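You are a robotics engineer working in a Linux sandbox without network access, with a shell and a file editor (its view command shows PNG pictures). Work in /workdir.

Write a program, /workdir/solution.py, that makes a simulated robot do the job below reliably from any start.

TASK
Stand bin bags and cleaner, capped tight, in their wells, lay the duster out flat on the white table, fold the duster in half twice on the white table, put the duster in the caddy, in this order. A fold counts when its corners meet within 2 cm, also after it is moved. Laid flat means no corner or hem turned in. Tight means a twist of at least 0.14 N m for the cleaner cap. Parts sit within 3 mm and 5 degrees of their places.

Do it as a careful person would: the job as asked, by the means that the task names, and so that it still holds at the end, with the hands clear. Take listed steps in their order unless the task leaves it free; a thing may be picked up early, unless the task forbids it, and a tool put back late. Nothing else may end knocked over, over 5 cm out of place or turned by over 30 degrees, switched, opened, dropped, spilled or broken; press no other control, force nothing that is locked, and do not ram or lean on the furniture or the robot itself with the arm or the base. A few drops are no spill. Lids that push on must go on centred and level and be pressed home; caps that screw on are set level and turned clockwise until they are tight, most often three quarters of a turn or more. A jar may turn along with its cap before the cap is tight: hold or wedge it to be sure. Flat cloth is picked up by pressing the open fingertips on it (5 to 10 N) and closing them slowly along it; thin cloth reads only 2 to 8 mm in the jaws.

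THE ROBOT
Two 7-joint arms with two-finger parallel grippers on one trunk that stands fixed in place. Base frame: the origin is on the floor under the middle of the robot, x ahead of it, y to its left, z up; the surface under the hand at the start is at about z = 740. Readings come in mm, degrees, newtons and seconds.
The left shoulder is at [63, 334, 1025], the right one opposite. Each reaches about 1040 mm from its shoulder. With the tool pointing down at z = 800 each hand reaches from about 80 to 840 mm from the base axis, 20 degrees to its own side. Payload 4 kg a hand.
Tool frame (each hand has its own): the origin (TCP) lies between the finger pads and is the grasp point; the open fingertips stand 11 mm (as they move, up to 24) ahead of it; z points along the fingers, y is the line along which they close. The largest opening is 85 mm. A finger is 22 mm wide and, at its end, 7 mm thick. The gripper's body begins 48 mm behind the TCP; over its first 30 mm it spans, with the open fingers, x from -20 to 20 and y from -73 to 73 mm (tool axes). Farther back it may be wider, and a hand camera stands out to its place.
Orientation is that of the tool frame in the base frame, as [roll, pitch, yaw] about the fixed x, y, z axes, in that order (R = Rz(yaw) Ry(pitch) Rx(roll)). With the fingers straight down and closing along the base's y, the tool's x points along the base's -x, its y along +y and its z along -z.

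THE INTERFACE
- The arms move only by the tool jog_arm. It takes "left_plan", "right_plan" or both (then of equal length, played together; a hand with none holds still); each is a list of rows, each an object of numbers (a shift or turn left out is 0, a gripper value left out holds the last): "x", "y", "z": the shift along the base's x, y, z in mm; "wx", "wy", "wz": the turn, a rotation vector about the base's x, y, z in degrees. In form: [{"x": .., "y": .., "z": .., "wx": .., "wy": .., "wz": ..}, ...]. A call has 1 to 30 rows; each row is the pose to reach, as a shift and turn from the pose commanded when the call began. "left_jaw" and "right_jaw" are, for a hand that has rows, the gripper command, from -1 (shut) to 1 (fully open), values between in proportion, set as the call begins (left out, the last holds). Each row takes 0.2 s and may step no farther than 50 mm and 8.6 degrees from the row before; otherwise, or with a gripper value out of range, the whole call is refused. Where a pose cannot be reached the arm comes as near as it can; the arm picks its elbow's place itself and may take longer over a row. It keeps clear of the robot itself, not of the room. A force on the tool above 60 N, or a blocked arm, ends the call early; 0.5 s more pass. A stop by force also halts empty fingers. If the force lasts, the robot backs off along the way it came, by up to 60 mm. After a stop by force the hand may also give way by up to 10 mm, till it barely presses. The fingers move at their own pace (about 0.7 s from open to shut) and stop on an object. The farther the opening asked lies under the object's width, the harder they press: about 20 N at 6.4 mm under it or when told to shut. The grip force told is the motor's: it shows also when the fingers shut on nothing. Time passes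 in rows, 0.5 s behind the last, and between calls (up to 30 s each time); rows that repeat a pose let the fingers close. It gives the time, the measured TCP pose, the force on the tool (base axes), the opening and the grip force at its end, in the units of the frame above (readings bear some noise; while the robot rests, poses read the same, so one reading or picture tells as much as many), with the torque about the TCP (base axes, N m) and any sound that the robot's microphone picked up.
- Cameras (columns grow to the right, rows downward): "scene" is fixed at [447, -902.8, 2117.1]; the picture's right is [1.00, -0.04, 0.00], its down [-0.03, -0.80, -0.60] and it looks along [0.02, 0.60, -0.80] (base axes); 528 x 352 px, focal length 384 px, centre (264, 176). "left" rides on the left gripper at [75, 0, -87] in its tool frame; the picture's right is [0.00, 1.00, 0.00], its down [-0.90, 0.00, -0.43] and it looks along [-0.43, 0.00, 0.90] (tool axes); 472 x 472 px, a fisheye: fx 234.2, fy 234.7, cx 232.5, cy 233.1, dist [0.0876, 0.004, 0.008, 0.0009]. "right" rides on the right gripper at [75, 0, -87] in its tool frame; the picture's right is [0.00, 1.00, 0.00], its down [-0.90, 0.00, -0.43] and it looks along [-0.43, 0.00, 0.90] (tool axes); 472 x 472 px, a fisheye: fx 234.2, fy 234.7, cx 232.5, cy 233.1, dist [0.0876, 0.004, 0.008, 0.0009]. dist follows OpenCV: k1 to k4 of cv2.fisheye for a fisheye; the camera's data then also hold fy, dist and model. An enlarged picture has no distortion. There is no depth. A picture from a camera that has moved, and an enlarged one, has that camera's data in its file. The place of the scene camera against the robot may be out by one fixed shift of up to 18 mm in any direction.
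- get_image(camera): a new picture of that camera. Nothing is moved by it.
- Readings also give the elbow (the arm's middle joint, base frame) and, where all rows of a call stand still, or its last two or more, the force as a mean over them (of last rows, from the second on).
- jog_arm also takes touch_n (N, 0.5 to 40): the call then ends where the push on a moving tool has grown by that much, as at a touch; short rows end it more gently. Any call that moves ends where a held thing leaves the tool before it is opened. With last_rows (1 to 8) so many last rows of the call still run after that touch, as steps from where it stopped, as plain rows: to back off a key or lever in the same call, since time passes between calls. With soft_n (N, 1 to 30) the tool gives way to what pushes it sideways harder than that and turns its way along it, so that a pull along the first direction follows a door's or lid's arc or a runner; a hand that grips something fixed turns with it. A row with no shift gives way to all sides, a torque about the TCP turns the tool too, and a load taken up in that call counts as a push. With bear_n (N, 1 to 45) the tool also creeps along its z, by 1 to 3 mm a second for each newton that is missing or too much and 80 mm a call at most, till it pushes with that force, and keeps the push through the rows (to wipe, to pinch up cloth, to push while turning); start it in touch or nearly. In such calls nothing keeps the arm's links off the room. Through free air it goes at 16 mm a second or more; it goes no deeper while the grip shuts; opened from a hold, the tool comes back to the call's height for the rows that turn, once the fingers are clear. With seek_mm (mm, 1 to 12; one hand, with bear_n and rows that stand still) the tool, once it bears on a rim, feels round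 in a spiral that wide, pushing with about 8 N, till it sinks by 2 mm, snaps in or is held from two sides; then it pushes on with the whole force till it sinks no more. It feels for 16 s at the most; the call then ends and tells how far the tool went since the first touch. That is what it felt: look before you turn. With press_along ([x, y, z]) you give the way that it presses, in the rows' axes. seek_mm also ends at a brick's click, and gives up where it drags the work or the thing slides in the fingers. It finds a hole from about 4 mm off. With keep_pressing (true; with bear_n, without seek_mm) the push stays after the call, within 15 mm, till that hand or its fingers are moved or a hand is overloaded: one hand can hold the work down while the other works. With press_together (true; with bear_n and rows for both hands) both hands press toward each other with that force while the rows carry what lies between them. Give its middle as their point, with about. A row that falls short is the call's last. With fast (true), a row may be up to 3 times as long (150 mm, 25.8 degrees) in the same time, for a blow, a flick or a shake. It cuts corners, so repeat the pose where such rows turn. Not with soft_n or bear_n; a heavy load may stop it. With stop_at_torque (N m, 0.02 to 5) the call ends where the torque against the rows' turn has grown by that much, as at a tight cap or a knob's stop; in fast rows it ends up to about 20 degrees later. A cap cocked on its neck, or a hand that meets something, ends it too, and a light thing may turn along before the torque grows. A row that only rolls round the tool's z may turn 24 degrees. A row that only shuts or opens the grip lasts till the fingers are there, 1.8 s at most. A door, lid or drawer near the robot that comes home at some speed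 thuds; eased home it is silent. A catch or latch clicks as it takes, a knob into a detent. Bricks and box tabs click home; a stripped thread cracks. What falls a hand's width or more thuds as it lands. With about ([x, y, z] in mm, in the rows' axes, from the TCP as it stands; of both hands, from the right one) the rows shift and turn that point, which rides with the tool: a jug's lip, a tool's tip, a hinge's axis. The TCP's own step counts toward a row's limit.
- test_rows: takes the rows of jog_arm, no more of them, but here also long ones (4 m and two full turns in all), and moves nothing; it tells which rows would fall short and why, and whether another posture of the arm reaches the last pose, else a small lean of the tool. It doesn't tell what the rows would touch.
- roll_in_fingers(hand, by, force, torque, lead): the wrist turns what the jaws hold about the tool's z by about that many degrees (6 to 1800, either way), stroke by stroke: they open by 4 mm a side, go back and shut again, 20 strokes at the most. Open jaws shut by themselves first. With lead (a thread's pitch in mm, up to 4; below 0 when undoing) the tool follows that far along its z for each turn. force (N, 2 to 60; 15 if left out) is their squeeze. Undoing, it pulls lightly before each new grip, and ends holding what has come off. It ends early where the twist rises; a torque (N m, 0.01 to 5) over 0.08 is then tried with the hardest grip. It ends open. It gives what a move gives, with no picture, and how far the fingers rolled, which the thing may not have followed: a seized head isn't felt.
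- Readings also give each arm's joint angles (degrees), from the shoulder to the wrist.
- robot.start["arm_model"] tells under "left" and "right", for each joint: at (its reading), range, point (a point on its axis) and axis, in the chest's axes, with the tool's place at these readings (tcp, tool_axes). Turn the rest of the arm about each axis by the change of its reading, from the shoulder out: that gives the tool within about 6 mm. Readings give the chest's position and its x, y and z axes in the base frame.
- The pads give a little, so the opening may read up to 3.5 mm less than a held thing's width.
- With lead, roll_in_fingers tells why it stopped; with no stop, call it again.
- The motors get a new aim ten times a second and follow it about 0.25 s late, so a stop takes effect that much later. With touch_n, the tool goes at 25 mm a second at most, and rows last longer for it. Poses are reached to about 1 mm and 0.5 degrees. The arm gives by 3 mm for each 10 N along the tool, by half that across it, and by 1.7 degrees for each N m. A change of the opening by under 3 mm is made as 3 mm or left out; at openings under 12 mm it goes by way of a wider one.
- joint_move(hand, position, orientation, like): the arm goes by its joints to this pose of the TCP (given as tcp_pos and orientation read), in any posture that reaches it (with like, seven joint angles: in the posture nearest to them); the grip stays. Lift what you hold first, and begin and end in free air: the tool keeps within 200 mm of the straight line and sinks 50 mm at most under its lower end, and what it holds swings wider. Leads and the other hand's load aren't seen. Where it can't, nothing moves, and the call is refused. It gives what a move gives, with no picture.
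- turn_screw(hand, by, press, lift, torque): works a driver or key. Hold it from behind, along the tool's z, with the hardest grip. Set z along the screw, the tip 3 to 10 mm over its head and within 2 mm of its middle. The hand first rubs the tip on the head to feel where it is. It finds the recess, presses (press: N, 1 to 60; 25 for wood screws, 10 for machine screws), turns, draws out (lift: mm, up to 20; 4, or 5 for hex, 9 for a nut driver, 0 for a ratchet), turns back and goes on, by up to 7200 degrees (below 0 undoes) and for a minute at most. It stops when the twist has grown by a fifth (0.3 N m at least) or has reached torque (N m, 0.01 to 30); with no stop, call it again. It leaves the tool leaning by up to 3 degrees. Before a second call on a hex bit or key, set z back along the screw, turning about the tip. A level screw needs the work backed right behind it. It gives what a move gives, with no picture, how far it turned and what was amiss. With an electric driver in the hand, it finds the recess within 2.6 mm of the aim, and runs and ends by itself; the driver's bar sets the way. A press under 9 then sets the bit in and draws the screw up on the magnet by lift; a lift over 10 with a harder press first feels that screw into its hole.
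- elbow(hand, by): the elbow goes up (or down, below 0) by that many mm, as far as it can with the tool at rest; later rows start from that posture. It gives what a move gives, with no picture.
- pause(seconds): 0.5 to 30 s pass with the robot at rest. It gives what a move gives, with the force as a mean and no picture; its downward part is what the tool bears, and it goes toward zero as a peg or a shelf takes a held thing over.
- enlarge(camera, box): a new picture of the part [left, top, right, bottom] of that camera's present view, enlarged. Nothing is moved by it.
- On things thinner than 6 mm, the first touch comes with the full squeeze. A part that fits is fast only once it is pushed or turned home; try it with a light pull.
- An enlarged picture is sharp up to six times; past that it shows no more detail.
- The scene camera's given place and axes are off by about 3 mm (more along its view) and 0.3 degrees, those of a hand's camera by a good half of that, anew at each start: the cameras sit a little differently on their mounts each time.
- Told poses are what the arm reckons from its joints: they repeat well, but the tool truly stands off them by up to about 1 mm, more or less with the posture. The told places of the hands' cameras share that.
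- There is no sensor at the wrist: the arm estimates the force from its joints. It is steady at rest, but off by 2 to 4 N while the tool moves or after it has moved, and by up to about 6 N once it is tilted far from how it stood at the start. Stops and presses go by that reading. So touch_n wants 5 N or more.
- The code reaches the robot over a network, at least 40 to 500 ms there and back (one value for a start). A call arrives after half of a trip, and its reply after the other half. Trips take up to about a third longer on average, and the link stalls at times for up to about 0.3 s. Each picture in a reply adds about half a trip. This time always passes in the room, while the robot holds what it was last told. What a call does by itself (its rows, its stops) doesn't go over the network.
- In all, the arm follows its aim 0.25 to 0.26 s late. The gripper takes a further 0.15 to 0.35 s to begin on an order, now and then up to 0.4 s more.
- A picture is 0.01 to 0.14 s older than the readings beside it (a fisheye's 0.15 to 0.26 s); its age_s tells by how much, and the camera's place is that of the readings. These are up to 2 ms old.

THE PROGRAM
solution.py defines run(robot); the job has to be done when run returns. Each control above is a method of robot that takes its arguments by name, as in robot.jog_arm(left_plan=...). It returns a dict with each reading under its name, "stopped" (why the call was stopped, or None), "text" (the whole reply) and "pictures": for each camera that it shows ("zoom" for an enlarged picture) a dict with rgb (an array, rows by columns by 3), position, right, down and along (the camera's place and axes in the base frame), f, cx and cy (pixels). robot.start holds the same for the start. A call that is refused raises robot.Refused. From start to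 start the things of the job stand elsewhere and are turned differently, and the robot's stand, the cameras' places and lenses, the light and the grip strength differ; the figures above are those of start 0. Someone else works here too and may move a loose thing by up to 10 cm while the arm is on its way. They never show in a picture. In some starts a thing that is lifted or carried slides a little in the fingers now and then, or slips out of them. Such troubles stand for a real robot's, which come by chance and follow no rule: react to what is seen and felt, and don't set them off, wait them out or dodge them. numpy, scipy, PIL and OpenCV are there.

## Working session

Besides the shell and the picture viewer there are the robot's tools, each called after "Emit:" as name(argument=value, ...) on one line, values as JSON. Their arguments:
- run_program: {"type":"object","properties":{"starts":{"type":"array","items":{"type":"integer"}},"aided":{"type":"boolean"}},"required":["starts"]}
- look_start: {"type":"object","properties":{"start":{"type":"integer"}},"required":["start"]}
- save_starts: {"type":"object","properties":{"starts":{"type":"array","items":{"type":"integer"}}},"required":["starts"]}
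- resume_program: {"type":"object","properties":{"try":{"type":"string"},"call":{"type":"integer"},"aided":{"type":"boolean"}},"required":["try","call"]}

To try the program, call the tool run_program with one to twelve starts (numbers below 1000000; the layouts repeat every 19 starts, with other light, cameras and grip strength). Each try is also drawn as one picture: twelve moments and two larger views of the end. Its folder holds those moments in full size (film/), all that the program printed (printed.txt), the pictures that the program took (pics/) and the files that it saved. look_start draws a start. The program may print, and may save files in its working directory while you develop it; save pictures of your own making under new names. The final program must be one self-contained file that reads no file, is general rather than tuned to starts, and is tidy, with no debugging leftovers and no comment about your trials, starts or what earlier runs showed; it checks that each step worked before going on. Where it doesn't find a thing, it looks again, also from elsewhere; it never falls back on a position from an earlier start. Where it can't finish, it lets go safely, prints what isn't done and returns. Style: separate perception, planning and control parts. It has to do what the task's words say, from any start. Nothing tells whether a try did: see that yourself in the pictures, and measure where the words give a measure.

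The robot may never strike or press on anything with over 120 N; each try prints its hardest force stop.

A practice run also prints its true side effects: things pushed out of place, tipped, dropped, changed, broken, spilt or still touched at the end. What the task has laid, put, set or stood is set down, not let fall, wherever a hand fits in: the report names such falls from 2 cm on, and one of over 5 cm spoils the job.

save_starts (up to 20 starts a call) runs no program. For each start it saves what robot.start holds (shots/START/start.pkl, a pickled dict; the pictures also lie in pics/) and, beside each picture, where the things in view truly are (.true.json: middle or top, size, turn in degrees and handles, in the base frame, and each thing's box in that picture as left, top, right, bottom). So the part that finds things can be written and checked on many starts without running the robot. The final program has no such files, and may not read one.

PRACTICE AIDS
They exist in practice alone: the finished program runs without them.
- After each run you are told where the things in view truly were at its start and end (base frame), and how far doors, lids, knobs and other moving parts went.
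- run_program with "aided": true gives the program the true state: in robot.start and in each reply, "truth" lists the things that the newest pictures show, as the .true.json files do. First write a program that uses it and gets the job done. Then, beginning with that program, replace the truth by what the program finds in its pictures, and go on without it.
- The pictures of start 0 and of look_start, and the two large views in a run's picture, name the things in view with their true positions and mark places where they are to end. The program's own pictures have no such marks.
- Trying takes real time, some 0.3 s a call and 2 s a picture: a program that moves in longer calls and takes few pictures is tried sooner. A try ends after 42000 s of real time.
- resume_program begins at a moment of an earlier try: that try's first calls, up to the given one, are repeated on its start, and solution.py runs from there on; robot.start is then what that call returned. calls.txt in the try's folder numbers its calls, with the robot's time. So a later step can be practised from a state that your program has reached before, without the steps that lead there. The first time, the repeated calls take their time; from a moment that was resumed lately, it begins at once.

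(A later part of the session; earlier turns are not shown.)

View /workdir/tmp/a.png

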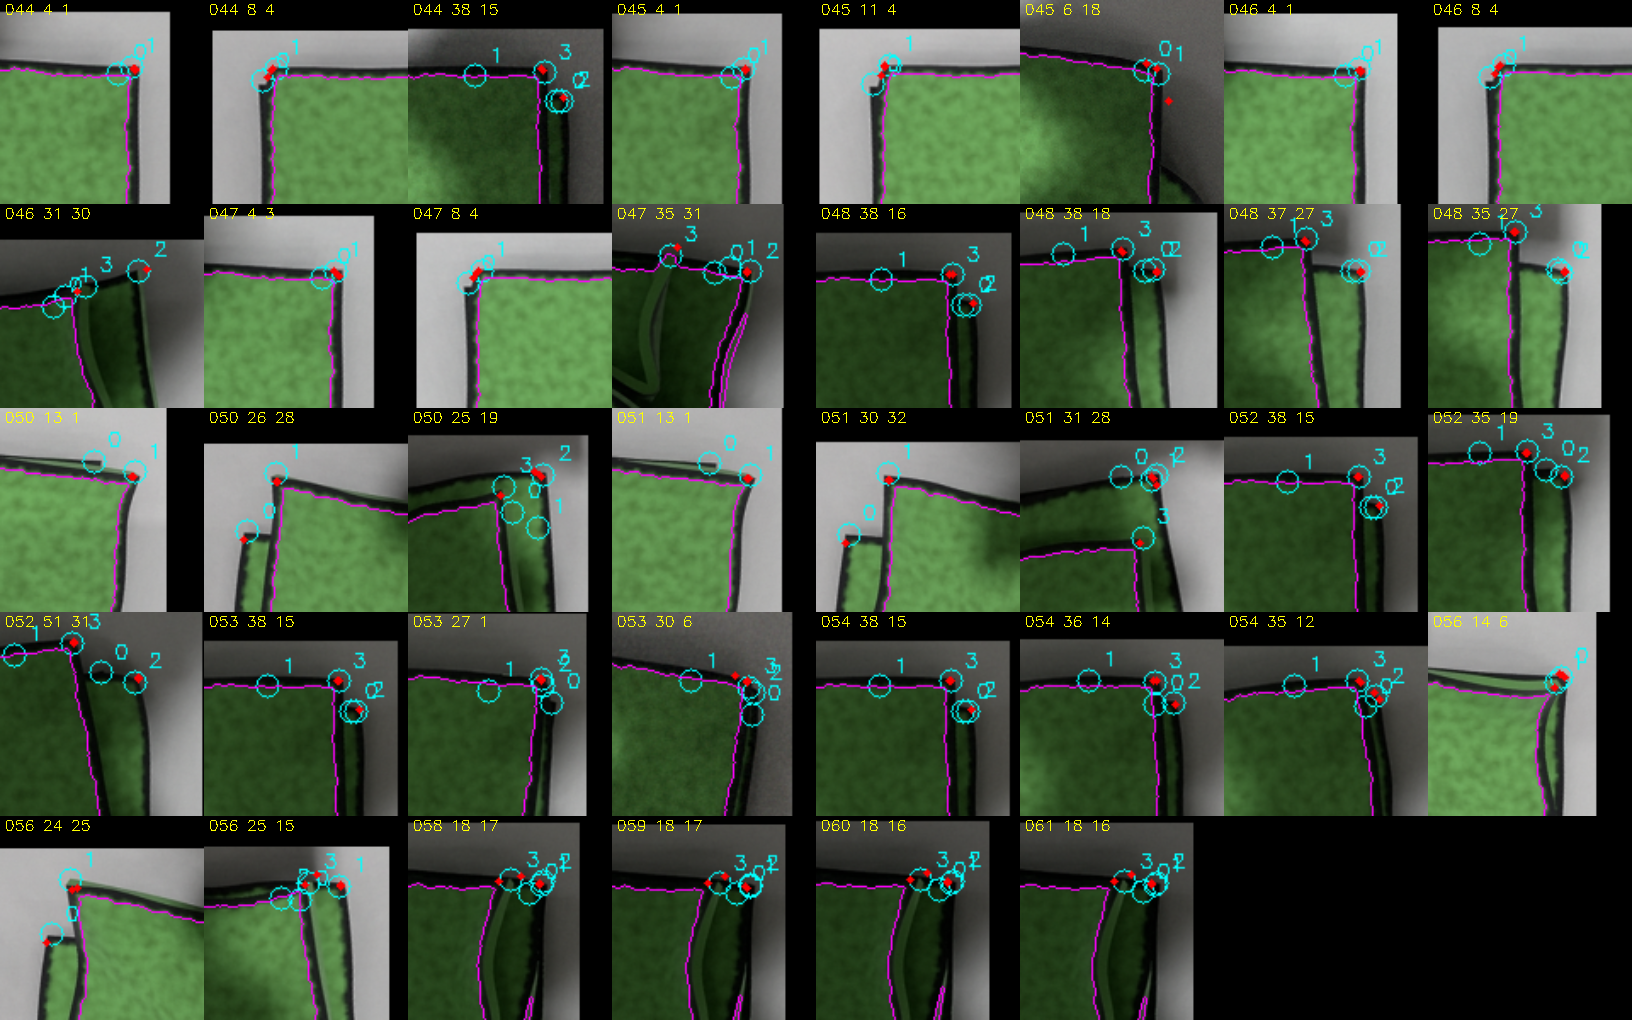

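```bash
cd /workdir && grep '^    c' runs/044_start1/log.txt | sed -n '3,26p' | sed 's/ f=[^ ]* tz=[^ ]*//g; s/ g=[^ ]* j=[^ ]*//g; s/#.*//' | cut -c1-210; ls runs/044_start1 | head -20
```

```text
    c3 t=328.0 jog_arm  |r n=1 p=[385.3,-30.1,1056.8] o=85.3 
    c9 t=336.8 jog_arm left_jaw=0.13 right_jaw=0.13 |l n=17 p=[467.8,105.3,821.6] o=48.2 |r n=17 p=[462.4,-166.3,822.5] o=48.2 
    c10 t=338.2 jog_arm  |l n=3 p=[467.5,103.7,767.6] o=48.2 |r n=3 p=[462.6,-166.0,767.3] o=48.2 
    c11 t=339.9 jog_arm bear_n=7 press_along=[0, 0, -1] |l n=4 p=[467.6,103.6,764.6] o=48.2 |r n=4 p=[463.0,-165.8,765.2] o=48.2 
    c12 t=341.8 jog_arm left_jaw=-0.21 right_jaw=-0.21 bear_n=7 press_along=[0, 0, -1] |l n=3 p=[468.7,103.0,766.2] o=33.5 |r n=3 p=[462.7,-165.3,767.4] o=33.5 
    c13 t=343.8 jog_arm left_jaw=-0.53 right_jaw=-0.53 bear_n=7 press_along=[0, 0, -1] |l n=3 p=[468.6,104.6,767.3] o=19.1 |r n=3 p=[463.1,-165.6,767.9] o=18.7 
    c14 t=346.8 jog_arm left_jaw=-1.0 right_jaw=-1.0 bear_n=7 press_along=[0, 0, -1] |l n=3 p=[467.0,105.3,767.6] o=4.0 |r n=3 p=[462.6,-165.8,767.9] o=4.0 
    c15 t=348.1 jog_arm  |l n=2 p=[469.7,106.4,774.5] o=4.0 |r n=2 p=[465.6,-166.5,776.3] o=4.0 
    c16 t=350.6 jog_arm  |l n=8 p=[486.0,130.1,924.4] o=4.0 |r n=8 p=[480.1,-141.2,924.2] o=4.0 
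    c17 t=352.3 jog_arm  |l n=4 p=[392.1,157.6,913.8] o=4.0 |r n=4 p=[387.1,-113.5,913.5] o=4.0 
    c18 t=356.0 jog_arm  |l n=14 p=[573.6,154.2,775.5] o=4.0 |r n=14 p=[568.0,-116.4,776.6] o=4.3 
    c20 t=358.9 jog_arm  |l n=7 p=[501.6,155.0,922.6] o=4.0 |r n=7 p=[497.0,-115.3,921.8] o=4.0 
    c21 t=360.9 jog_arm  |l n=5 p=[402.8,157.7,912.4] o=4.0 |r n=5 p=[397.8,-113.1,912.0] o=4.0 
    c22 t=364.6 jog_arm  |l n=14 p=[582.5,153.7,773.9] o=4.0 |r n=14 p=[577.4,-117.9,774.7] o=4.0 
    c24 t=367.5 jog_arm  |l n=7 p=[502.2,155.6,923.3] o=4.0 |r n=7 p=[497.2,-115.2,922.9] o=4.0 
    c25 t=369.6 jog_arm  |l n=5 p=[403.4,157.3,911.9] o=4.0 |r n=5 p=[397.5,-113.1,911.3] o=4.0 
    c26 t=373.9 jog_arm  |l n=17 p=[572.0,153.6,775.1] o=4.0 |r n=17 p=[567.9,-116.9,776.0] o=4.0 
    c28 t=376.1 jog_arm bear_n=5 press_along=[0, 0, -1] |l n=4 p=[572.2,153.8,773.5] o=4.0 |r n=4 p=[567.8,-117.1,774.9] o=4.0 
    c29 t=378.1 jog_arm left_jaw=-0.51 right_jaw=-0.51 bear_n=5 press_along=[0, 0, -1] |l n=3 p=[580.9,153.0,770.3] o=20.5 |r n=3 p=[575.5,-116.8,770.4] o=21.2 
    c30 t=380.0 jog_arm left_jaw=-0.17 right_jaw=-0.17 bear_n=5 press_along=[0, 0, -1] |l n=3 p=[587.0,153.3,768.2] o=35.6 |r n=3 p=[583.1,-117.4,769.4] o=35.6 
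    c31 t=381.9 jog_arm left_jaw=0.18 right_jaw=0.18 bear_n=5 press_along=[0, 0, -1] |l n=3 p=[595.2,152.8,766.1] o=50.4 |r n=3 p=[591.0,-116.9,767.4] o=50.4 
    c32 t=383.3 jog_arm  |l n=2 p=[596.1,153.9,778.3] o=49.7 |r n=2 p=[591.4,-117.8,777.4] o=49.7 
    c33 t=384.8 jog_arm  |l n=3 p=[596.1,153.9,838.1] o=49.7 |r n=3 p=[590.8,-118.0,837.5] o=49.7 
    c34 t=387.1 jog_arm left_jaw=1.0 |l n=3 p=[596.1,153.4,959.5] o=85.3 
calls.txt
film
film.png
k008_look.pkl
k041_look.pkl
k074_look.pkl
log.txt
pics
printed.txt
solution.py
v008_look.png
v019_l0.png
v023_l25.png
v027_l25-0.png
v041_look.png
v050_hung.png
v053_l0.png
v057_l40.png
v061_l40-0.png
v074_look.png
```

```bash
cd /workdir; ls; wc -l src/*.py dev/*.py; cat solution.py; cat src/a_geometry.py
```

```text
dev
mont.py
pics
runs
shots
solution.py
src
start0
tmp
   144 src/a_geometry.py
   293 src/b_vision.py
   128 src/c_cloth_vision.py
   166 src/e_planning.py
   189 src/f_cloth_planning.py
   170 src/g_control.py
   449 src/h_things.py
   245 src/i_duster.py
   264 dev/common.py
    36 dev/devrig.py
     8 dev/evo.py
    84 dev/exp1.py
   107 dev/exp2.py
   110 dev/exp3.py
    61 dev/exp4.py
    19 dev/exp5.py
    31 dev/exp6.py
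    10 dev/head.py
   149 dev/lib.py
     9 dev/mont.py
    24 dev/pinches.py
    25 dev/viz.py
  2721 total
import sys; sys.path.insert(0,'/workdir/dev')
from exp6 import run
"""Pack the cleaning caddy: bin bags, capped cleaner, and the duster laid out and folded twice.

Parts: geometry, perception (pictures to places), planning (places to poses),
control (poses to robot calls) and the job itself.  Lengths are mm, angles degrees.
"""
import math
from dataclasses import dataclass, field, replace
from functools import cached_property
from itertools import product

import cv2
import numpy as np
from scipy import ndimage, optimize, signal
from scipy.spatial.transform import Rotation

# ======================================================================
# Geometry
# ======================================================================

HANDS = ("left", "right")
TABLE_Z = 740.0
TABLE_SIZE = np.array([580.0, 1200.0])
FINGERS_DOWN = np.diag([-1.0, 1.0, -1.0])


def vec(*values):
    return np.array(values, float)


def at_height(point, z):
    return vec(point[0], point[1], z)


def norm(v):
    return float(np.linalg.norm(v))


def unit(v):
    return np.asarray(v, float) / max(norm(v), 1e-9)


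def heading(v):
    return math.degrees(math.atan2(v[1], v[0]))


def direction(angle):
    return vec(math.cos(math.radians(angle)), math.sin(math.radians(angle)))


def wrap(angle, period=360.0):
    return (angle + period / 2) % period - period / 2


def cross2(a, b):
    return a[0] * b[1] - a[1] * b[0]


def left_of(v):
    return vec(-v[1], v[0])


def turn_matrix(rotvec):
    return Rotation.from_rotvec(rotvec, degrees=True).as_matrix()


def turn_between(start, end):
    return Rotation.from_matrix(end @ start.T).as_rotvec(degrees=True)


@dataclass
class Pose:
    """A tool pose: fingers down, turned by `yaw`, their tips then swung out by `lean` (x, y)."""
    point: np.ndarray
    yaw: float
    lean: np.ndarray = field(default_factory=lambda: np.zeros(2))

    @property
    def axes(self):
        swing = turn_matrix([self.lean[1], -self.lean[0], 0.0])
        return swing @ turn_matrix([0.0, 0.0, self.yaw]) @ FINGERS_DOWN

    def shifted(self, x=0.0, y=0.0, z=0.0):
        return replace(self, point=self.point + vec(x, y, z))

    def at(self, z):
        return replace(self, point=at_height(self.point, z))

    def backed(self, distance):
        return replace(self, point=self.point - self.axes[:, 2] * distance)

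    def toward(self, other, share):
        return Pose(self.point + (other.point - self.point) * share,
                    self.yaw + (other.yaw - self.yaw) * share,
                    self.lean + (other.lean - self.lean) * share)

    @staticmethod
    def from_axes(point, axes, yaw_near):
        along = axes[:, 2]
        lean = unit(along[:2]) * math.degrees(math.acos(np.clip(-along[2], -1, 1)))
        level = turn_matrix([-lean[1], lean[0], 0.0]) @ axes
        return Pose(point, yaw_near + wrap(heading(level[:, 1]) - 90 - yaw_near), lean)


class Camera:
    """Projection of one picture, pinhole or fisheye."""

    def __init__(self, data):
        self.rgb = data.get("rgb")
        self.position = np.asarray(data["position"], float)
        self.axes = np.array([data["right"], data["down"], data["along"]], float)
        self.focal = vec(data["f"], data.get("fy", data["f"]))
        self.centre = vec(data["cx"], data["cy"])
        self.dist = np.asarray(data["dist"], float) if data.get("model") == "fisheye" else None

    def _fisheye_radius(self, angle):
        return angle * (1 + sum(k * angle ** (2 * i + 2) for i, k in enumerate(self.dist)))

    def project(self, points):
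        local = (np.asarray(points, float) - self.position) @ self.axes.T
        if self.dist is None:
            scale = 1 / np.maximum(local[..., 2], 1e-6)
        else:
            radius = np.hypot(local[..., 0], local[..., 1]) + 1e-9
            scale = self._fisheye_radius(np.arctan2(radius, local[..., 2])) / radius
        return self.centre + self.focal * local[..., :2] * scale[..., None] + PIXEL_SHIFT

    def rays(self, pixels):
        flat = (np.asarray(pixels, float) - PIXEL_SHIFT - self.centre) / self.focal
        depth = np.ones(flat.shape[:-1])
        if self.dist is not None:
            radius = np.linalg.norm(flat, axis=-1) + 1e-9
            angles = np.linspace(0, 1.5, 600)
            angle = np.interp(radius, self._fisheye_radius(angles), angles)
            flat, depth = flat * (np.sin(angle) / radius)[..., None], np.cos(angle)
        rays = np.concatenate([flat, depth[..., None]], -1) @ self.axes
        return rays / np.linalg.norm(rays, axis=-1, keepdims=True)

    def slide(self, point, z):
        """The place at height z that lies on the same line of sight as `point`."""
        ray = np.asarray(point, float) - self.position
        return self.position + ray * ((z - self.position[2]) / ray[..., 2:3])


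PIXEL_SHIFT = -0.5
```

```bash
cd /workdir; cat src/i_duster.py
```

```text
# ----------------------------------------------------------------------
# The duster
# ----------------------------------------------------------------------

class ClothHands:
    """Looks at the duster, pinches it and lets it go."""

    def __init__(self, rig, scene):
        self.rig, self.scene = rig, scene
        self.centre = flat_middle(scene.table, scene.caddy) + vec(60, 280)

    def rest(self, *hands):
        for hand in hands:
            pose = self.rig.pose(hand)
            if norm(pose.point - REST[hand].point) > 20:
                self.rig.insist({hand: pose.at(max(pose.point[2], CLEAR_Z))}, opening=FULLY_OPEN)
                self.rig.unwind(hand, REST[hand])

    def look(self, z=TABLE_Z + 4, distance=400):
        """A sharp view of the whole duster from above its middle."""
        rig, table = self.rig, self.scene.table
        spots = [table.low + spot for spot in vec((200, 650), (250, 950), (250, 300), (400, 650))]
        for _ in range(9):
            hand = "left" if self.centre[1] > table.low[1] + 760 else "right"
            self.rest(other(hand))
            rig.insist({hand: rig.pose(hand).at(max(rig.point(hand)[2], CLEAR_Z))}, opening=FULLY_OPEN)
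            rig.unwind(hand, viewing_pose(hand, at_height(self.centre, z), distance))
            rig.stay([hand], 1)
            outline = ClothView([rig.picture(hand)], (table.low + table.high) / 2, TABLE_SIZE / 2 + 30, z, 2).outline()
            if len(outline) < 100:
                if not spots:
                    break
                self.centre = spots.pop(0)
                continue
            low, high = outline.min(0) - 15, outline.max(0) + 15
            seen_from, self.centre = self.centre, (low + high) / 2
            if norm(self.centre - seen_from) < 80:
                counts = np.ceil((high - low) / 200).astype(int)
                half = (high - low) / counts / 2
                tiles = [rig.close_up(hand, at_height(low + half * (2 * vec(*tile) + 1), z), half + 6)
                         for tile in np.ndindex(*counts)]
                return ClothView([tile for tile in tiles if tile], self.centre, (high - low) / 2, z, 0.7)
        raise Lost("the duster was not found on the table")

    def sight(self, hand, corner, inward, z=TABLE_Z + 4, reach=25):
        """The corner nearest to where one is expected, as the hand's own camera sees it; None if none is."""
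        camera = self.rig.close_up(hand, at_height(corner, z), reach + 22)
        tips = ClothView([camera], corner, reach + 22, z, 0.7).corners_near(corner, inward, reach) if camera else []
        return min(tips, key=lambda tip: norm(tip - corner), default=None)

    def hover(self, pinches):
        rig = self.rig
        opening = max(pinch.stack.opening for pinch in pinches.values())
        self.rest(*(hand for hand in HANDS if hand not in pinches))
        ways = {hand: [pinch.start.at(CLEAR_Z), pinch.start.shifted(z=55)] for hand, pinch in pinches.items()}
        if not rig.move(ways, opening=opening, hold=1):
            raise Trouble("the hands did not get over the duster")

    def pinch(self, pinches, force=7):
        """Press the open fingertips on the duster and close them along it, the inner ones staying put."""
        rig = self.rig
        stack = next(iter(pinches.values())).stack
        rig.move({hand: pinch.start for hand, pinch in pinches.items()}, step=20)
        rig.bear(pinches, force)
        for share in (0.66, 0.33, 0):
            width = stack.ridge + (stack.opening - stack.ridge) * share
            self._slide(pinches, width, width if share else 0, force)
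        rig.move({hand: rig.pose(hand).shifted(*pinch.inward * 4, 12) for hand, pinch in pinches.items()}, step=12)
        self.check_hold(pinches)

    def _slide(self, pinches, width, opening, force, shares=(0.15, 0.6, 1)):
        goals = {}
        for hand, pinch in pinches.items():
            now, was = self.rig.pose(hand), self.rig.opening(hand)
            fingertips = now.backed(-tips_ahead(was)).point[2] + was / 2 * math.sin(math.radians(now.lean @ pinch.inward))
            goals[hand] = [now.toward(pinch.pose(width, fingertips), share) for share in shares]
        self.rig.move(goals, opening=opening, bear_n=force, press_along=[0, 0, -1])

    def check_hold(self, hands):
        if min(self.rig.opening(hand) for hand in hands) < 1.8:
            raise Trouble("the duster is not between the fingers")

    def carry(self, ways, step):
        arrived = self.rig.move(ways, step=step, hold=1)
        self.check_hold(ways)
        if not arrived:
            raise Trouble("the duster could not be carried all the way")

    def release(self, outward, stack, opening, force=5):
        """Pin the duster under one finger of each hand while the other one opens `outward`."""
        rig = self.rig
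        rig.bear(outward, force)
        pins = {}
        for hand, way in outward.items():
            pose = rig.pose(hand)
            tips = pose.backed(-tips_ahead(0)).point[:2]
            pins[hand] = Pinch(hand, tips - way * rig.opening(hand) / 2, -way, pose.yaw, stack,
                               tilt=pose.lean @ left_of(-way))
        for width in np.linspace(stack.ridge, opening, 4)[1:]:
            self._slide(pins, width, width, force, shares=(0, 0.5, 1))
        rig.move({hand: rig.pose(hand).shifted(z=15) for hand in outward}, step=8)
        rig.insist({hand: rig.pose(hand).shifted(z=60) for hand in outward}, step=20)

    def let_go(self):
        """Set down whatever the hands still hold of the duster, and take them away."""
        rig = self.rig
        for hand in HANDS:
            pose = rig.pose(hand)
            if 1 < rig.opening(hand) < 25 and pose.point[2] > TABLE_Z + 60:
                over_caddy = self.scene.caddy.gap(pose.point) < 40
                rig.move({hand: pose.at(TABLE_Z + (85 if over_caddy else 50))}, step=25)
        for hand in HANDS:
            if rig.opening(hand) < 25:
                rig.stay([hand], 2, opening=50)
        self.rest(*HANDS)


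class Folding:
    """Lays the duster out flat, folds it twice and puts it in the caddy's tray."""

    SKEW = 9.0

    def __init__(self, rig, scene):
        self.rig, self.scene = rig, scene
        self.hands = ClothHands(rig, scene)
        self.chance = np.random.default_rng(0)

    # Laying out

    def lay_flat(self):
        """Shake the duster out till it lies flat where it can be folded; return its corners."""
        table, caddy = self.scene.table, self.scene.caddy
        middle = flat_middle(table, caddy)
        for _ in range(24):
            view = self.hands.look()
            corners = view.flat_corners()
            if corners is not None and self._foldable(corners, middle):
                return corners
            try:
                spread = plan_spread(view.hem_runs(), table, caddy, self.chance)
                if spread:
                    self._spread(spread, middle)
                else:
                    self._trail(plan_trail(view, table, caddy, self.chance), middle)
            except Trouble as trouble:
                print(f"Trouble: {trouble}.")
                self.hands.let_go()
        raise Trouble("the duster did not come to lie flat")

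    def _foldable(self, corners, middle):
        return (norm(corners.mean(0) - middle) < 40 and abs(heading(corners[1] - corners[0])) < 12
                and self.scene.caddy.gap(corners).min() > 25 and self.scene.table.holds(corners, 4).all())

    def _spread(self, spread, middle):
        hands = self.hands
        hands.hover(spread.pinches)
        hands.pinch(spread.pinches)
        hands.carry(spread.ways(middle), step=[30] + [40] * 5 + [25] * 3)
        hands.centre = middle
        hands.release({hand: vec(-spread.side, 0) for hand in HANDS}, SINGLE, 60)

    def _trail(self, plan, middle):
        if plan is None:
            raise Trouble("no edge of the duster is within reach")
        hands, (pinch, turn) = self.hands, plan
        hands.hover({"left": pinch})
        hands.pinch({"left": pinch})
        hands.carry({"left": trail_way(pinch, turn, middle)}, step=[30, 45, 45, 30, 25])
        hands.centre = middle + vec(-20, 70)
        hands.release({"left": -direction(heading(pinch.inward) + turn)}, SINGLE, 60)

    # Folding

    def fold_first(self, corners):
        """Take the near corners over onto the far ones; return where those lay at the last."""
        hands = self.hands
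        near, far = dict(right=corners[0], left=corners[3]), dict(right=corners[1], left=corners[2])
        left = unit(near["left"] - near["right"])
        ahead = -left_of(left)
        within = {"left": -left, "right": left}

        def pinches():
            return {hand: Pinch.on_edge(hand, near[hand] + within[hand] * CORNER_INSET, ahead,
                                        heading(-within[hand]) % 360 + (180 if hand == "left" else -180))
                    for hand in HANDS}

        def ways(shares):
            return {hand: fold_way(pinch, at_height(far[hand] + within[hand] * CORNER_INSET + left * self.SKEW
                                                    - ahead * SINGLE.bite, TABLE_Z + 13), shares)
                    for hand, pinch in pinches().items()}

        hands.hover(pinches())
        for hand in HANDS:
            seen = hands.sight(hand, near[hand], ahead + within[hand], reach=10)
            if seen is None:
                raise Trouble("the duster no longer lies where it was seen")
            near[hand] = (near[hand] + seen) / 2
        hands.pinch(pinches())
        hands.carry(ways(np.arange(1, 9) / 10), step=40)
        for share in (0.96, 1.0):
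            for hand in HANDS:
                seen = hands.sight(hand, far[hand], within[hand] - ahead)
                far[hand] = far[hand] if seen is None else seen
            hands.carry(ways([share]), step=20)
        hands.centre = corners.mean(0) + ahead * DUSTER_SIDE / 4
        hands.release({hand: ahead for hand in HANDS}, replace(SINGLE, drop=-4), 70)
        return far

    def fold_second(self, far):
        """Take the right end of the strip over onto its left end."""
        hands = self.hands
        left = unit(far["left"] - far["right"])
        nearer = left_of(left)
        edge = far["right"] + nearer * 35
        goal = at_height(far["left"] + nearer * 35 - left * (DOUBLE.bite - 12), TABLE_Z + 24)
        pinch = min((Pinch.on_edge(hand, edge, left, stack=DOUBLE) for hand in HANDS),
                    key=lambda pinch: 2 * strain(pinch.hand, pinch.start)
                    + strain(pinch.hand, Pose(goal + vec(0, 0, 24), pinch.yaw, left * 10)))
        hands.hover({pinch.hand: pinch})
        hands.pinch({pinch.hand: pinch})
        hands.carry({pinch.hand: fold_way(pinch, goal, np.arange(1, 11) / 10)}, step=[40] * 8 + [20] * 2)
        hands.centre = far["left"] + (nearer - left) * DUSTER_SIDE / 4
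        hands.release({pinch.hand: left}, replace(DOUBLE, drop=-6), 80)

    # Into the tray

    def put_in_tray(self, view):
        """Take the folded duster by its fold and draw it over the tray's wall."""
        hands, caddy = self.hands, self.scene.caddy
        outline = view.outline()
        middle = (outline.min(0) + outline.max(0)) / 2
        fold = outline[(np.abs(outline[:, 0] - middle[0]) < 40) & (outline[:, 1] < middle[1])]
        slope, y = np.polyfit(fold[:, 0] - middle[0], fold[:, 1], 1)
        pinch = Pinch.on_edge("right", vec(middle[0], y), unit(vec(-slope, 1)), stack=FOURFOLD)
        yaw = pinch.yaw + wrap(heading(caddy.to_tray) - heading(pinch.inward))
        hands.hover({"right": pinch})
        hands.pinch({"right": pinch}, force=8)
        way = [tips_pose("right", at_height(caddy.tray + caddy.to_tray * along, TABLE_Z + height), yaw,
                         caddy.to_tray * lean)
               for along, height, lean in ((175, 70, 0), (100, 65, -25), (30, 50, -25), (-15, 30, -25), (-30, 24, 15))]
        hands.carry({"right": way}, step=[20, 20, 15, 15, 15])
        hands.centre = caddy.tray
        hands.release({"right": -caddy.to_tray}, replace(FOURFOLD, drop=8), 60, force=7)
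```

```bash
cd /workdir; cat src/g_control.py
```

```text
# ======================================================================
# Control
# ======================================================================

FULLY_OPEN = 85.0
MOST_ROWS = 30


class Trouble(Exception):
    """A step did not work; the message says what was seen or felt."""


class Lost(Trouble):
    """A thing shows in none of the looks for it."""


class Rig:
    """The robot's two hands and their cameras, moved and aimed in the base frame."""

    def __init__(self, robot):
        self.robot = robot
        self.reading = dict(robot.start)
        self.lenses = {}
        self.gains = {}
        self.camera_error = {hand: np.zeros(3) for hand in HANDS}

    def call(self, name, **arguments):
        reply = getattr(self.robot, name)(**arguments)
        self.reading.update(reply)
        return reply

    # Readings

    def point(self, hand):
        return vec(*self.reading[hand + "_tcp_pos"])

    def axes(self, hand):
        return Rotation.from_euler("xyz", self.reading[hand + "_orientation"], degrees=True).as_matrix()

    def pose(self, hand):
        last_joint = self.reading[hand + "_joint angles"][6] * (-1 if hand == "left" else 1)
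        return Pose.from_axes(self.point(hand), self.axes(hand), easy_yaw(hand, self.point(hand)) + last_joint)

    def opening(self, hand):
        return self.reading[hand + "_opening"]

    def force(self, hand):
        return vec(*self.reading[hand + "_wrist_force"])

    def twist(self, hand):
        return self.reading[hand + "_ft_torque"][2]

    # Moves

    @staticmethod
    def _jaws(hands, opening):
        if opening is None:
            return {}
        return {hand + "_jaw": float(np.clip(2 * opening / FULLY_OPEN - 1, -1, 1)) for hand in hands}

    @staticmethod
    def _row(base, pose):
        values = (*(pose.point - base.point), *turn_between(base.axes, pose.axes))
        return {key: round(float(value), 3) for key, value in zip(("x", "y", "z", "wx", "wy", "wz"), values)}

    def move(self, goals, step=45.0, opening=None, hold=0, **options):
        """Take each hand through its goals, `step` mm a row; tell whether nothing cut the move short."""
        goals = {hand: way if isinstance(way, list) else [way] for hand, way in goals.items()}
        legs = max(len(way) for way in goals.values())
        rows = plan_rows({hand: self.pose(hand) for hand in goals}, goals, np.broadcast_to(step, legs))
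        rows = {hand: self._eased(poses) + poses[-1:] * hold for hand, poses in rows.items()}
        total = max(len(poses) for poses in rows.values())
        rows = {hand: poses[:1] * (total - len(poses)) + poses for hand, poses in rows.items()}
        for first in range(0, total - 1, MOST_ROWS):
            plans = {hand + "_plan": [self._row(poses[first], pose)
                                      for pose in poses[first + 1:first + 1 + MOST_ROWS]]
                     for hand, poses in rows.items()}
            reply = self.call("jog_arm", **plans, **self._jaws(goals, opening), **options)
            if reply["stopped"] or "out of reach" in reply["text"]:
                return False
        return True

    @staticmethod
    def _eased(poses):
        """The poses with more of them in front where the first one has far to lean."""
        extra = int(norm(turn_between(poses[0].axes, poses[1].axes)) / 8.4)
        return [poses[0].toward(poses[1], i / (extra + 1)) for i in range(extra + 1)] + poses[1:]

    def insist(self, goals, **options):
        """Move, and go on if cloth that slides off the fingers has ended the call."""
        return self.move(goals, **options) or self.move(goals, **options)

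    def aim(self, hand, pose):
        """Go to the pose, and correct what is left of the arm's error."""
        pose = within_reach(hand, pose)
        for _ in range(3):
            self.move({hand: pose})
            if norm(self.point(hand) - pose.point) < 0.4 and norm(turn_between(self.axes(hand), pose.axes)) < 0.25:
                return

    def travel(self, hand, pose, height, **options):
        """Go to the pose by way of at least that height."""
        now = self.pose(hand)
        return self.move({hand: [now.at(max(now.point[2], height)), pose.at(max(pose.point[2], height)), pose]},
                         **options)

    def stay(self, hands, rows, opening=None, **options):
        plans = {hand + "_plan": [{"z": 0.0}] * rows for hand in hands}
        return self.call("jog_arm", **plans, **self._jaws(hands, opening), **options)

    def bear(self, hands, force):
        """Creep down till each hand presses with about that force."""
        for _ in range(4):
            self.stay(hands, 4, bear_n=force, press_along=[0, 0, -1])
            if all(self.force(hand)[2] > force - 3 for hand in hands):
                return

    def roll(self, hand, angle, **options):
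        """Turn the hand about the upright, anticlockwise seen from above."""
        steps = math.ceil(abs(angle) / (10 if options else 20))
        rows = [{"wz": angle * (step + 1) / steps} for step in range(steps)]
        return self.call("jog_arm", **{hand + "_plan": rows + rows[-1:]}, **options)

    def unwind(self, hand, pose):
        """Go by the joints to the pose, with the elbow up and the wrist untwisted."""
        side = -1 if hand == "left" else 1
        like = [side * heading(outward(hand, pose.point)), 20, 0, 85, 0, 75,
                side * (pose.yaw - easy_yaw(hand, pose.point))]
        orientation = Rotation.from_matrix(pose.axes).as_euler("xyz", degrees=True)
        self.call("joint_move", hand=hand, position=pose.point.tolist(), orientation=orientation.tolist(),
                  like=[float(angle) for angle in like])

    # Pictures

    def picture(self, hand):
        data = self.call("get_image", camera=hand)["pictures"][hand]
        to_tool = self.axes(hand).T
        self.lenses[hand] = (data, to_tool @ (data["position"] - self.point(hand)),
                             {key: to_tool @ data[key] for key in ("right", "down", "along")})
        if hand not in self.gains:
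            self.gains[hand] = colour_gains(data["rgb"])
        return self._camera(hand, data)

    def _camera(self, hand, data):
        return Camera({**data, "rgb": data["rgb"] * self.gains[hand],
                       "position": data["position"] - self.axes(hand) @ self.camera_error[hand]})

    def close_up(self, hand, centre, half):
        """An enlarged picture of the level square round `centre`; None if that is out of view."""
        if hand not in self.lenses:
            self.picture(hand)
        data, mount, axes = self.lenses[hand]
        tool = self.axes(hand)
        lens = Camera({**data, "position": self.point(hand) + tool @ mount,
                       **{key: tool @ axis for key, axis in axes.items()}})
        square = vec((1, 1, 0), (1, -1, 0), (-1, 1, 0), (-1, -1, 0), (1, 0, 0), (-1, 0, 0), (0, 1, 0), (0, -1, 0))
        pixels = lens.project(centre + square * np.append(np.broadcast_to(half, 2), 0))
        size = vec(*lens.rgb.shape[1::-1])
        low, high = np.clip(pixels.min(0), 20, size - 20), np.clip(pixels.max(0), 20, size - 20)
        if (high - low).min() < 12:
            return None
        box = [int(low[0]), int(low[1]), math.ceil(high[0]), math.ceil(high[1])]
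        return self.enlarged(hand, box)

    def enlarged(self, hand, box):
        if hand not in self.lenses:
            self.picture(hand)
        return self._camera(hand, self.call("enlarge", camera=hand, box=box)["pictures"]["zoom"])
```

```bash
cd /workdir; cat src/c_cloth_vision.py src/e_planning.py
```

```text
# ----------------------------------------------------------------------
# The duster
# ----------------------------------------------------------------------

DUSTER_SIDE = 292.0
RUN_STEP = 2.0


@dataclass
class Corner:
    """A corner of the duster: its tip, the headings of its two hems and how clearly it shows."""
    tip: np.ndarray
    hems: tuple
    score: float

    @property
    def inward(self):
        return unit(direction(self.hems[0]) + direction(self.hems[1]))


class ClothView(TopView):
    """The duster's green, its dark hem and its outline in a top view."""

    def __init__(self, cameras, centre, half, z, step):
        super().__init__(cameras, centre, half, z, step)
        red, green, blue = np.moveaxis(self.blur(self.rgb, 0.7), -1, 0)
        tint = (green - np.maximum(red, blue)) / (green + 8)
        self.green = (tint > 0.13) & (red > blue - 0.12 * green) & self.seen
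        self.green = self.morph(self.green, cv2.MORPH_OPEN, 3)
        around = self.morph(green, cv2.MORPH_CLOSE, 9)
        darkness = (around - green) / (around + 4)
        greyness = np.clip((0.42 - tint) / 0.2, 0, 1)
        near_green = self.morph(self.green, cv2.MORPH_DILATE, 13)
        self.hem = np.clip((darkness - 0.12) / 0.25, 0, 1) * greyness * near_green * self.seen
        self.mask = largest_patch(self.morph(self.green | (self.hem > 0.5), cv2.MORPH_CLOSE, 5))

    @property
    def area(self):
        return self.mask.sum() * self.step ** 2

    def outline(self):
        return resampled(self.outline_of(self.mask), RUN_STEP)

    @cached_property
    def corners(self):
        """The places where two hems end in a right angle round green cloth, the clearest first."""
        seeds = self.place(np.argwhere((self.hem > 0.4) & self.morph(self.mask, cv2.MORPH_DILATE, 7)))
        if not len(seeds):
            return []
        headings = np.arange(0, 360, 6)
        spokes = np.array([direction(a) for a in headings])

        def along(image, radii):
            return self.sample(image, seeds[:, None, None] + spokes[None, :, None] * radii[:, None])

        hem = self.blur(self.morph(self.hem, cv2.MORPH_DILATE, 2), 0.6)
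        stretches = along(hem, np.linspace(3, 19, 9)).reshape(len(seeds), -1, 3, 3).mean(-1)
        arm = 0.5 * (stretches.min(-1) + stretches.mean(-1))
        onward = np.roll(along(hem, np.linspace(6, 14, 4)).mean(-1), len(headings) // 2, axis=1)
        fill = along(self.green & (self.hem < 0.3), np.linspace(8, 16, 3)).mean(-1)
        best = np.full(len(seeds), -1.0)
        best_hems = np.zeros((len(seeds), 2))
        for gap in range(10, 21):
            inside = np.mean([np.roll(fill, -k, axis=1) for k in range(4, gap - 3)], axis=0)
            score = (np.minimum(arm, np.roll(arm, -gap, axis=1)) * inside
                     - 0.5 * np.maximum(onward, np.roll(onward, -gap, axis=1))
                     - 0.25 * ((gap - 15) / 5) ** 2)
            first = score.argmax(1)
            better = score.max(1) > best
            best[better] = score.max(1)[better]
            best_hems[better] = np.stack([headings[first], headings[first] + 6 * gap], 1)[better]
        found = []
        for i in np.argsort(-best):
            if best[i] < 0.5:
                break
            if all(norm(seeds[i] - other.tip[:2]) > 6 for other in found):
                found.append(Corner(at_height(seeds[i], self.z), tuple(best_hems[i]), float(best[i])))
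        return found

    def corners_near(self, place, inward, reach):
        """The tips of the clear corners within `reach` of the place that open toward `inward`."""
        return [corner.tip[:2] for corner in self.corners
                if norm(corner.tip[:2] - place[:2]) < reach and corner.inward @ unit(inward) > 0.8]

    def flat_corners(self):
        """The four corners, anticlockwise from the near right one, if the duster lies flat; else None."""
        outline = self.outline()
        if self.area < 0.96 * DUSTER_SIDE ** 2 or sum(map(len, self.hem_runs())) < 0.94 * len(outline):
            return None
        turn = wrap(cv2.minAreaRect(outline.astype(np.float32))[2], 90)
        corners = []
        for inward in (direction(turn + angle) for angle in (45, 135, -135, -45)):
            corners += self.corners_near(outline[np.argmin(outline @ inward)], inward, 10)[:1]
        sides = np.linalg.norm(np.roll(corners, 1, axis=0) - corners, axis=-1)
        return np.array(corners) if len(corners) == 4 and np.abs(sides - DUSTER_SIDE).max() < 14 else None

    def hem_runs(self):
        """The stretches of hem that lie on the outline without a kink, each with the cloth on its left."""
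        outline = self.outline()
        if len(outline) < 60:
            return []
        outline = ndimage.gaussian_filter1d(outline, 1.5, axis=0, mode="wrap")
        ahead, behind = np.roll(outline, -6, axis=0) - outline, outline - np.roll(outline, 6, axis=0)
        bend = np.abs(np.arctan2(cross2(behind.T, ahead.T), (behind * ahead).sum(1)))
        kink = (bend > math.radians(38)) & (bend == ndimage.maximum_filter1d(bend, 9, mode="wrap"))
        dark = self.sample(self.morph(self.hem, cv2.MORPH_DILATE, 7), outline)
        hem = ndimage.median_filter(dark, 7, mode="wrap") > 0.4
        breaks = np.flatnonzero(kink | ~hem)
        if not len(breaks):
            return []
        twice = np.vstack([outline, outline])
        ends = np.append(breaks[1:], breaks[0] + len(outline))
        return sorted((twice[start:end + 1] for start, end in zip(breaks, ends) if end - start > 15),
                      key=len, reverse=True)


def resampled(loop, step):
    """The closed line, anticlockwise, with its points `step` apart."""
    if len(loop) < 3:
        return loop
    if cv2.contourArea(loop.astype(np.float32), oriented=True) < 0:
        loop = loop[::-1]
    loop = ndimage.gaussian_filter1d(loop, 1.5, axis=0, mode="wrap")
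    loop = np.vstack([loop, loop[:1]])
    lengths = np.append(0, np.cumsum(np.linalg.norm(np.diff(loop, axis=0), axis=1)))
    return np.column_stack([np.interp(np.arange(0, lengths[-1], step), lengths, part) for part in loop.T])


# ======================================================================
# Planning
# ======================================================================

SHOULDERS = {"left": vec(60, 330, 1025), "right": vec(60, -330, 1025)}
UPPER_ARM, FOREARM, WRIST_TO_TCP = 421.0, 314.0, 310.0
CAMERA_ON_TOOL = vec(75, 0, -87)


def other(hand):
    return HANDS[hand == "left"]


def outward(hand, point):
    return unit(np.asarray(point)[:2] - SHOULDERS[hand][:2])


def easy_yaw(hand, point):
    """The yaw at which the last wrist joint is in the middle of its range."""
    return 180 + heading(outward(hand, point))


def yaw_closing_along(hand, point, line, then_turn=0.0):
    """The yaw that shuts the fingers along `line` and leaves the wrist room for a later turn."""
    middle = easy_yaw(hand, point) - then_turn / 2
    return middle + wrap(heading(line) - 90 - middle, 180)


def comfortable(hand, pose):
    """Whether the arm, elbow up, reaches the pose with its elbow and wrist clear of their ends."""
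    along = pose.axes[:, 2]
    reach = pose.point - WRIST_TO_TCP * along - SHOULDERS[hand]
    span = norm(reach)
    if not 262 < span < 724:
        return False
    pitch = (math.atan2(reach[2], norm(reach[:2]))
             - math.acos((FOREARM ** 2 + span ** 2 - UPPER_ARM ** 2) / (2 * FOREARM * span)))
    forearm = np.append(unit(reach[:2]) * math.cos(pitch), math.sin(pitch))
    return forearm @ along > math.cos(math.radians(108))


def within_reach(hand, pose):
    """The pose, leaning as little as it must for the arm to reach it."""
    out = outward(hand, pose.point)
    near = norm(pose.point[:2] - SHOULDERS[hand][:2]) < 300 and pose.point[2] < 900
    for extra in range(80):
        leaning = replace(pose, lean=pose.lean + out * (-extra if near else extra))
        if comfortable(hand, leaning):
            return leaning
    return pose


def strain(hand, pose):
    """How much more than the pose asks the hand has to lean to get there."""
    reached = within_reach(hand, pose)
    return norm(reached.lean - pose.lean) if comfortable(hand, reached) else 90.0


def tips_ahead(opening):
    return float(np.interp(opening, (20, 32, 45, 60, 70, 85), (24, 23.3, 22, 19, 16.5, 11)))


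def tips_pose(hand, tips, yaw, lean=(0, 0), opening=0.0):
    """The pose that has the middle of the fingertips at `tips`."""
    pose = Pose(tips, yaw, vec(*lean))
    lean = within_reach(hand, pose.backed(tips_ahead(opening))).lean
    return replace(pose, lean=lean).backed(tips_ahead(opening))


def viewing_pose(hand, target, distance, yaw=180.0):
    """A pose whose camera sees `target` from `distance` above, well clear of the fingers."""
    pose = Pose(np.asarray(target, float), yaw)
    for _ in range(4):
        point = target - pose.axes @ (CAMERA_ON_TOOL + vec(0, 0, distance))
        pose = within_reach(hand, Pose(point, yaw, pose.lean * 0.5))
    return pose


def plan_rows(starts, goals, steps):
    """Poses, one list a hand and all equally long, that run through the goals in even steps."""
    rows = {hand: [pose] for hand, pose in starts.items()}
    for index, step in enumerate(steps):
        legs = {hand: (rows[hand][-1], within_reach(hand, way[min(index, len(way) - 1)]))
                for hand, way in goals.items()}
        count = max(math.ceil(max(norm(b.point - a.point) / step, norm(turn_between(a.axes, b.axes)) / 8,
                                  abs(b.yaw - a.yaw) / 8, 0.1)) for a, b in legs.values())
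        while True:
            fresh = {hand: [within_reach(hand, a.toward(b, (i + 1) / count)) for i in range(count)]
                     for hand, (a, b) in legs.items()}
            if count > 200 or all(norm(turn_between(a.axes, b.axes)) < 8.4 for hand, poses in fresh.items()
                                  for a, b in zip(poses, poses[1:])):
                break
            count += 1 + count // 4
        for hand, poses in fresh.items():
            rows[hand] += poses
    return rows


@dataclass(frozen=True)
class Hold:
    """How a thing is held from above: how far its foot hangs below the TCP, and how wide it is there."""
    thing: Round
    hang: float
    width: float


HOLDS = {hold.thing: hold for hold in (Hold(ROLL, 98, 36), Hold(BOTTLE, 102, 50), Hold(CAP, 26, 34),
                                       Hold(CAPPED, 150, 34))}


def side_hold(top):
    """The left hand's pose round a standing bottle, its camera uppermost and clear of the cap."""
    return Pose(at_height(top + vec(0, 3, 0), TABLE_Z + 40), 90.0, vec(0, -75))


def hand_outline(opening):
    """Points on the outside of the hand, in its tool frame."""
    half = opening / 2
    parts = [((-11, 11), (-half - 14, half + 14), (-24, 0)),
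             ((-20, 20), (-half - 32, half + 32), (20, 50)),
             ((-20, 20), (-70, -35, 35, 70), (60, 90)),
             ((-55, 0, 50, 100), (-17, 17), (85, 120)),
             ((-40, 0, 40, 80), (-48, 0, 48), (145,))]
    return np.array([(x, y, -behind) for xs, ys, behinds in parts for x in xs for y in ys for behind in behinds])


def clearance(pose, opening, standing, caddy):
    """How near the hand comes to the caddy and to the things, given as {thing: middle of its top}."""
    points = pose.point + hand_outline(opening) @ pose.axes.T
    gaps = [np.hypot(caddy.gap(points), np.maximum(points[:, 2] - WELL_RIM_Z, 0))]
    for thing, top in standing.items():
        aside = np.linalg.norm(points[:, :2] - top[:2], axis=1) - thing.radius
        gaps.append(np.hypot(np.maximum(aside, 0), np.maximum(points[:, 2] - top[2] - 4, 0)))
    return float(np.min(gaps))


def clearest_grasp(hand, point, opening, standing, caddy):
    """The upright pose at the point that keeps the hand clear with the least turn of the wrist."""
    poses = [Pose(point, 180.0 + turn) for turn in range(-135, 136, 15)]
    return max(poses, key=lambda pose: min(clearance(pose, opening, standing, caddy), 25)
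               - abs(pose.yaw - easy_yaw(hand, point)) / 40)


def passing_height(start, end, load, standing, caddy):
    """The height at which the hand and its load clear everything on the straight way between two poses."""
    foot = [np.append(direction(angle) * load.thing.radius * share, load.hang)
            for angle in range(0, 360, 30) for share in (0.5, 1)]
    outline = np.vstack([hand_outline(load.width), foot])
    poses = [start.toward(end, share).at(0) for share in np.linspace(0, 1, 40)]
    parts = np.vstack([pose.point + outline @ pose.axes.T for pose in poses])
    under = np.where(caddy.gap(parts) < 15, WELL_RIM_Z, TABLE_Z)
    for thing, top in standing.items():
        near = np.linalg.norm(parts[:, :2] - top[:2], axis=1) < thing.radius + 25
        under[near] = np.maximum(under[near], top[2])
    return float((under - parts[:, 2]).max()) + 20


def free_spot(wanted, table, caddy, standing, room):
    """The place on the table nearest to `wanted` with so much room round it."""
    spots = wanted + np.mgrid[-200:201:10, -200:201:10].reshape(2, -1).T
    free = table.holds(spots, 60) & (caddy.gap(spots) > 70)
    for top in standing.values():
        free &= np.linalg.norm(spots - top[:2], axis=1) > room
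    return spots[np.argmin(np.linalg.norm(spots - wanted, axis=1) + 1e4 * ~free)]
```

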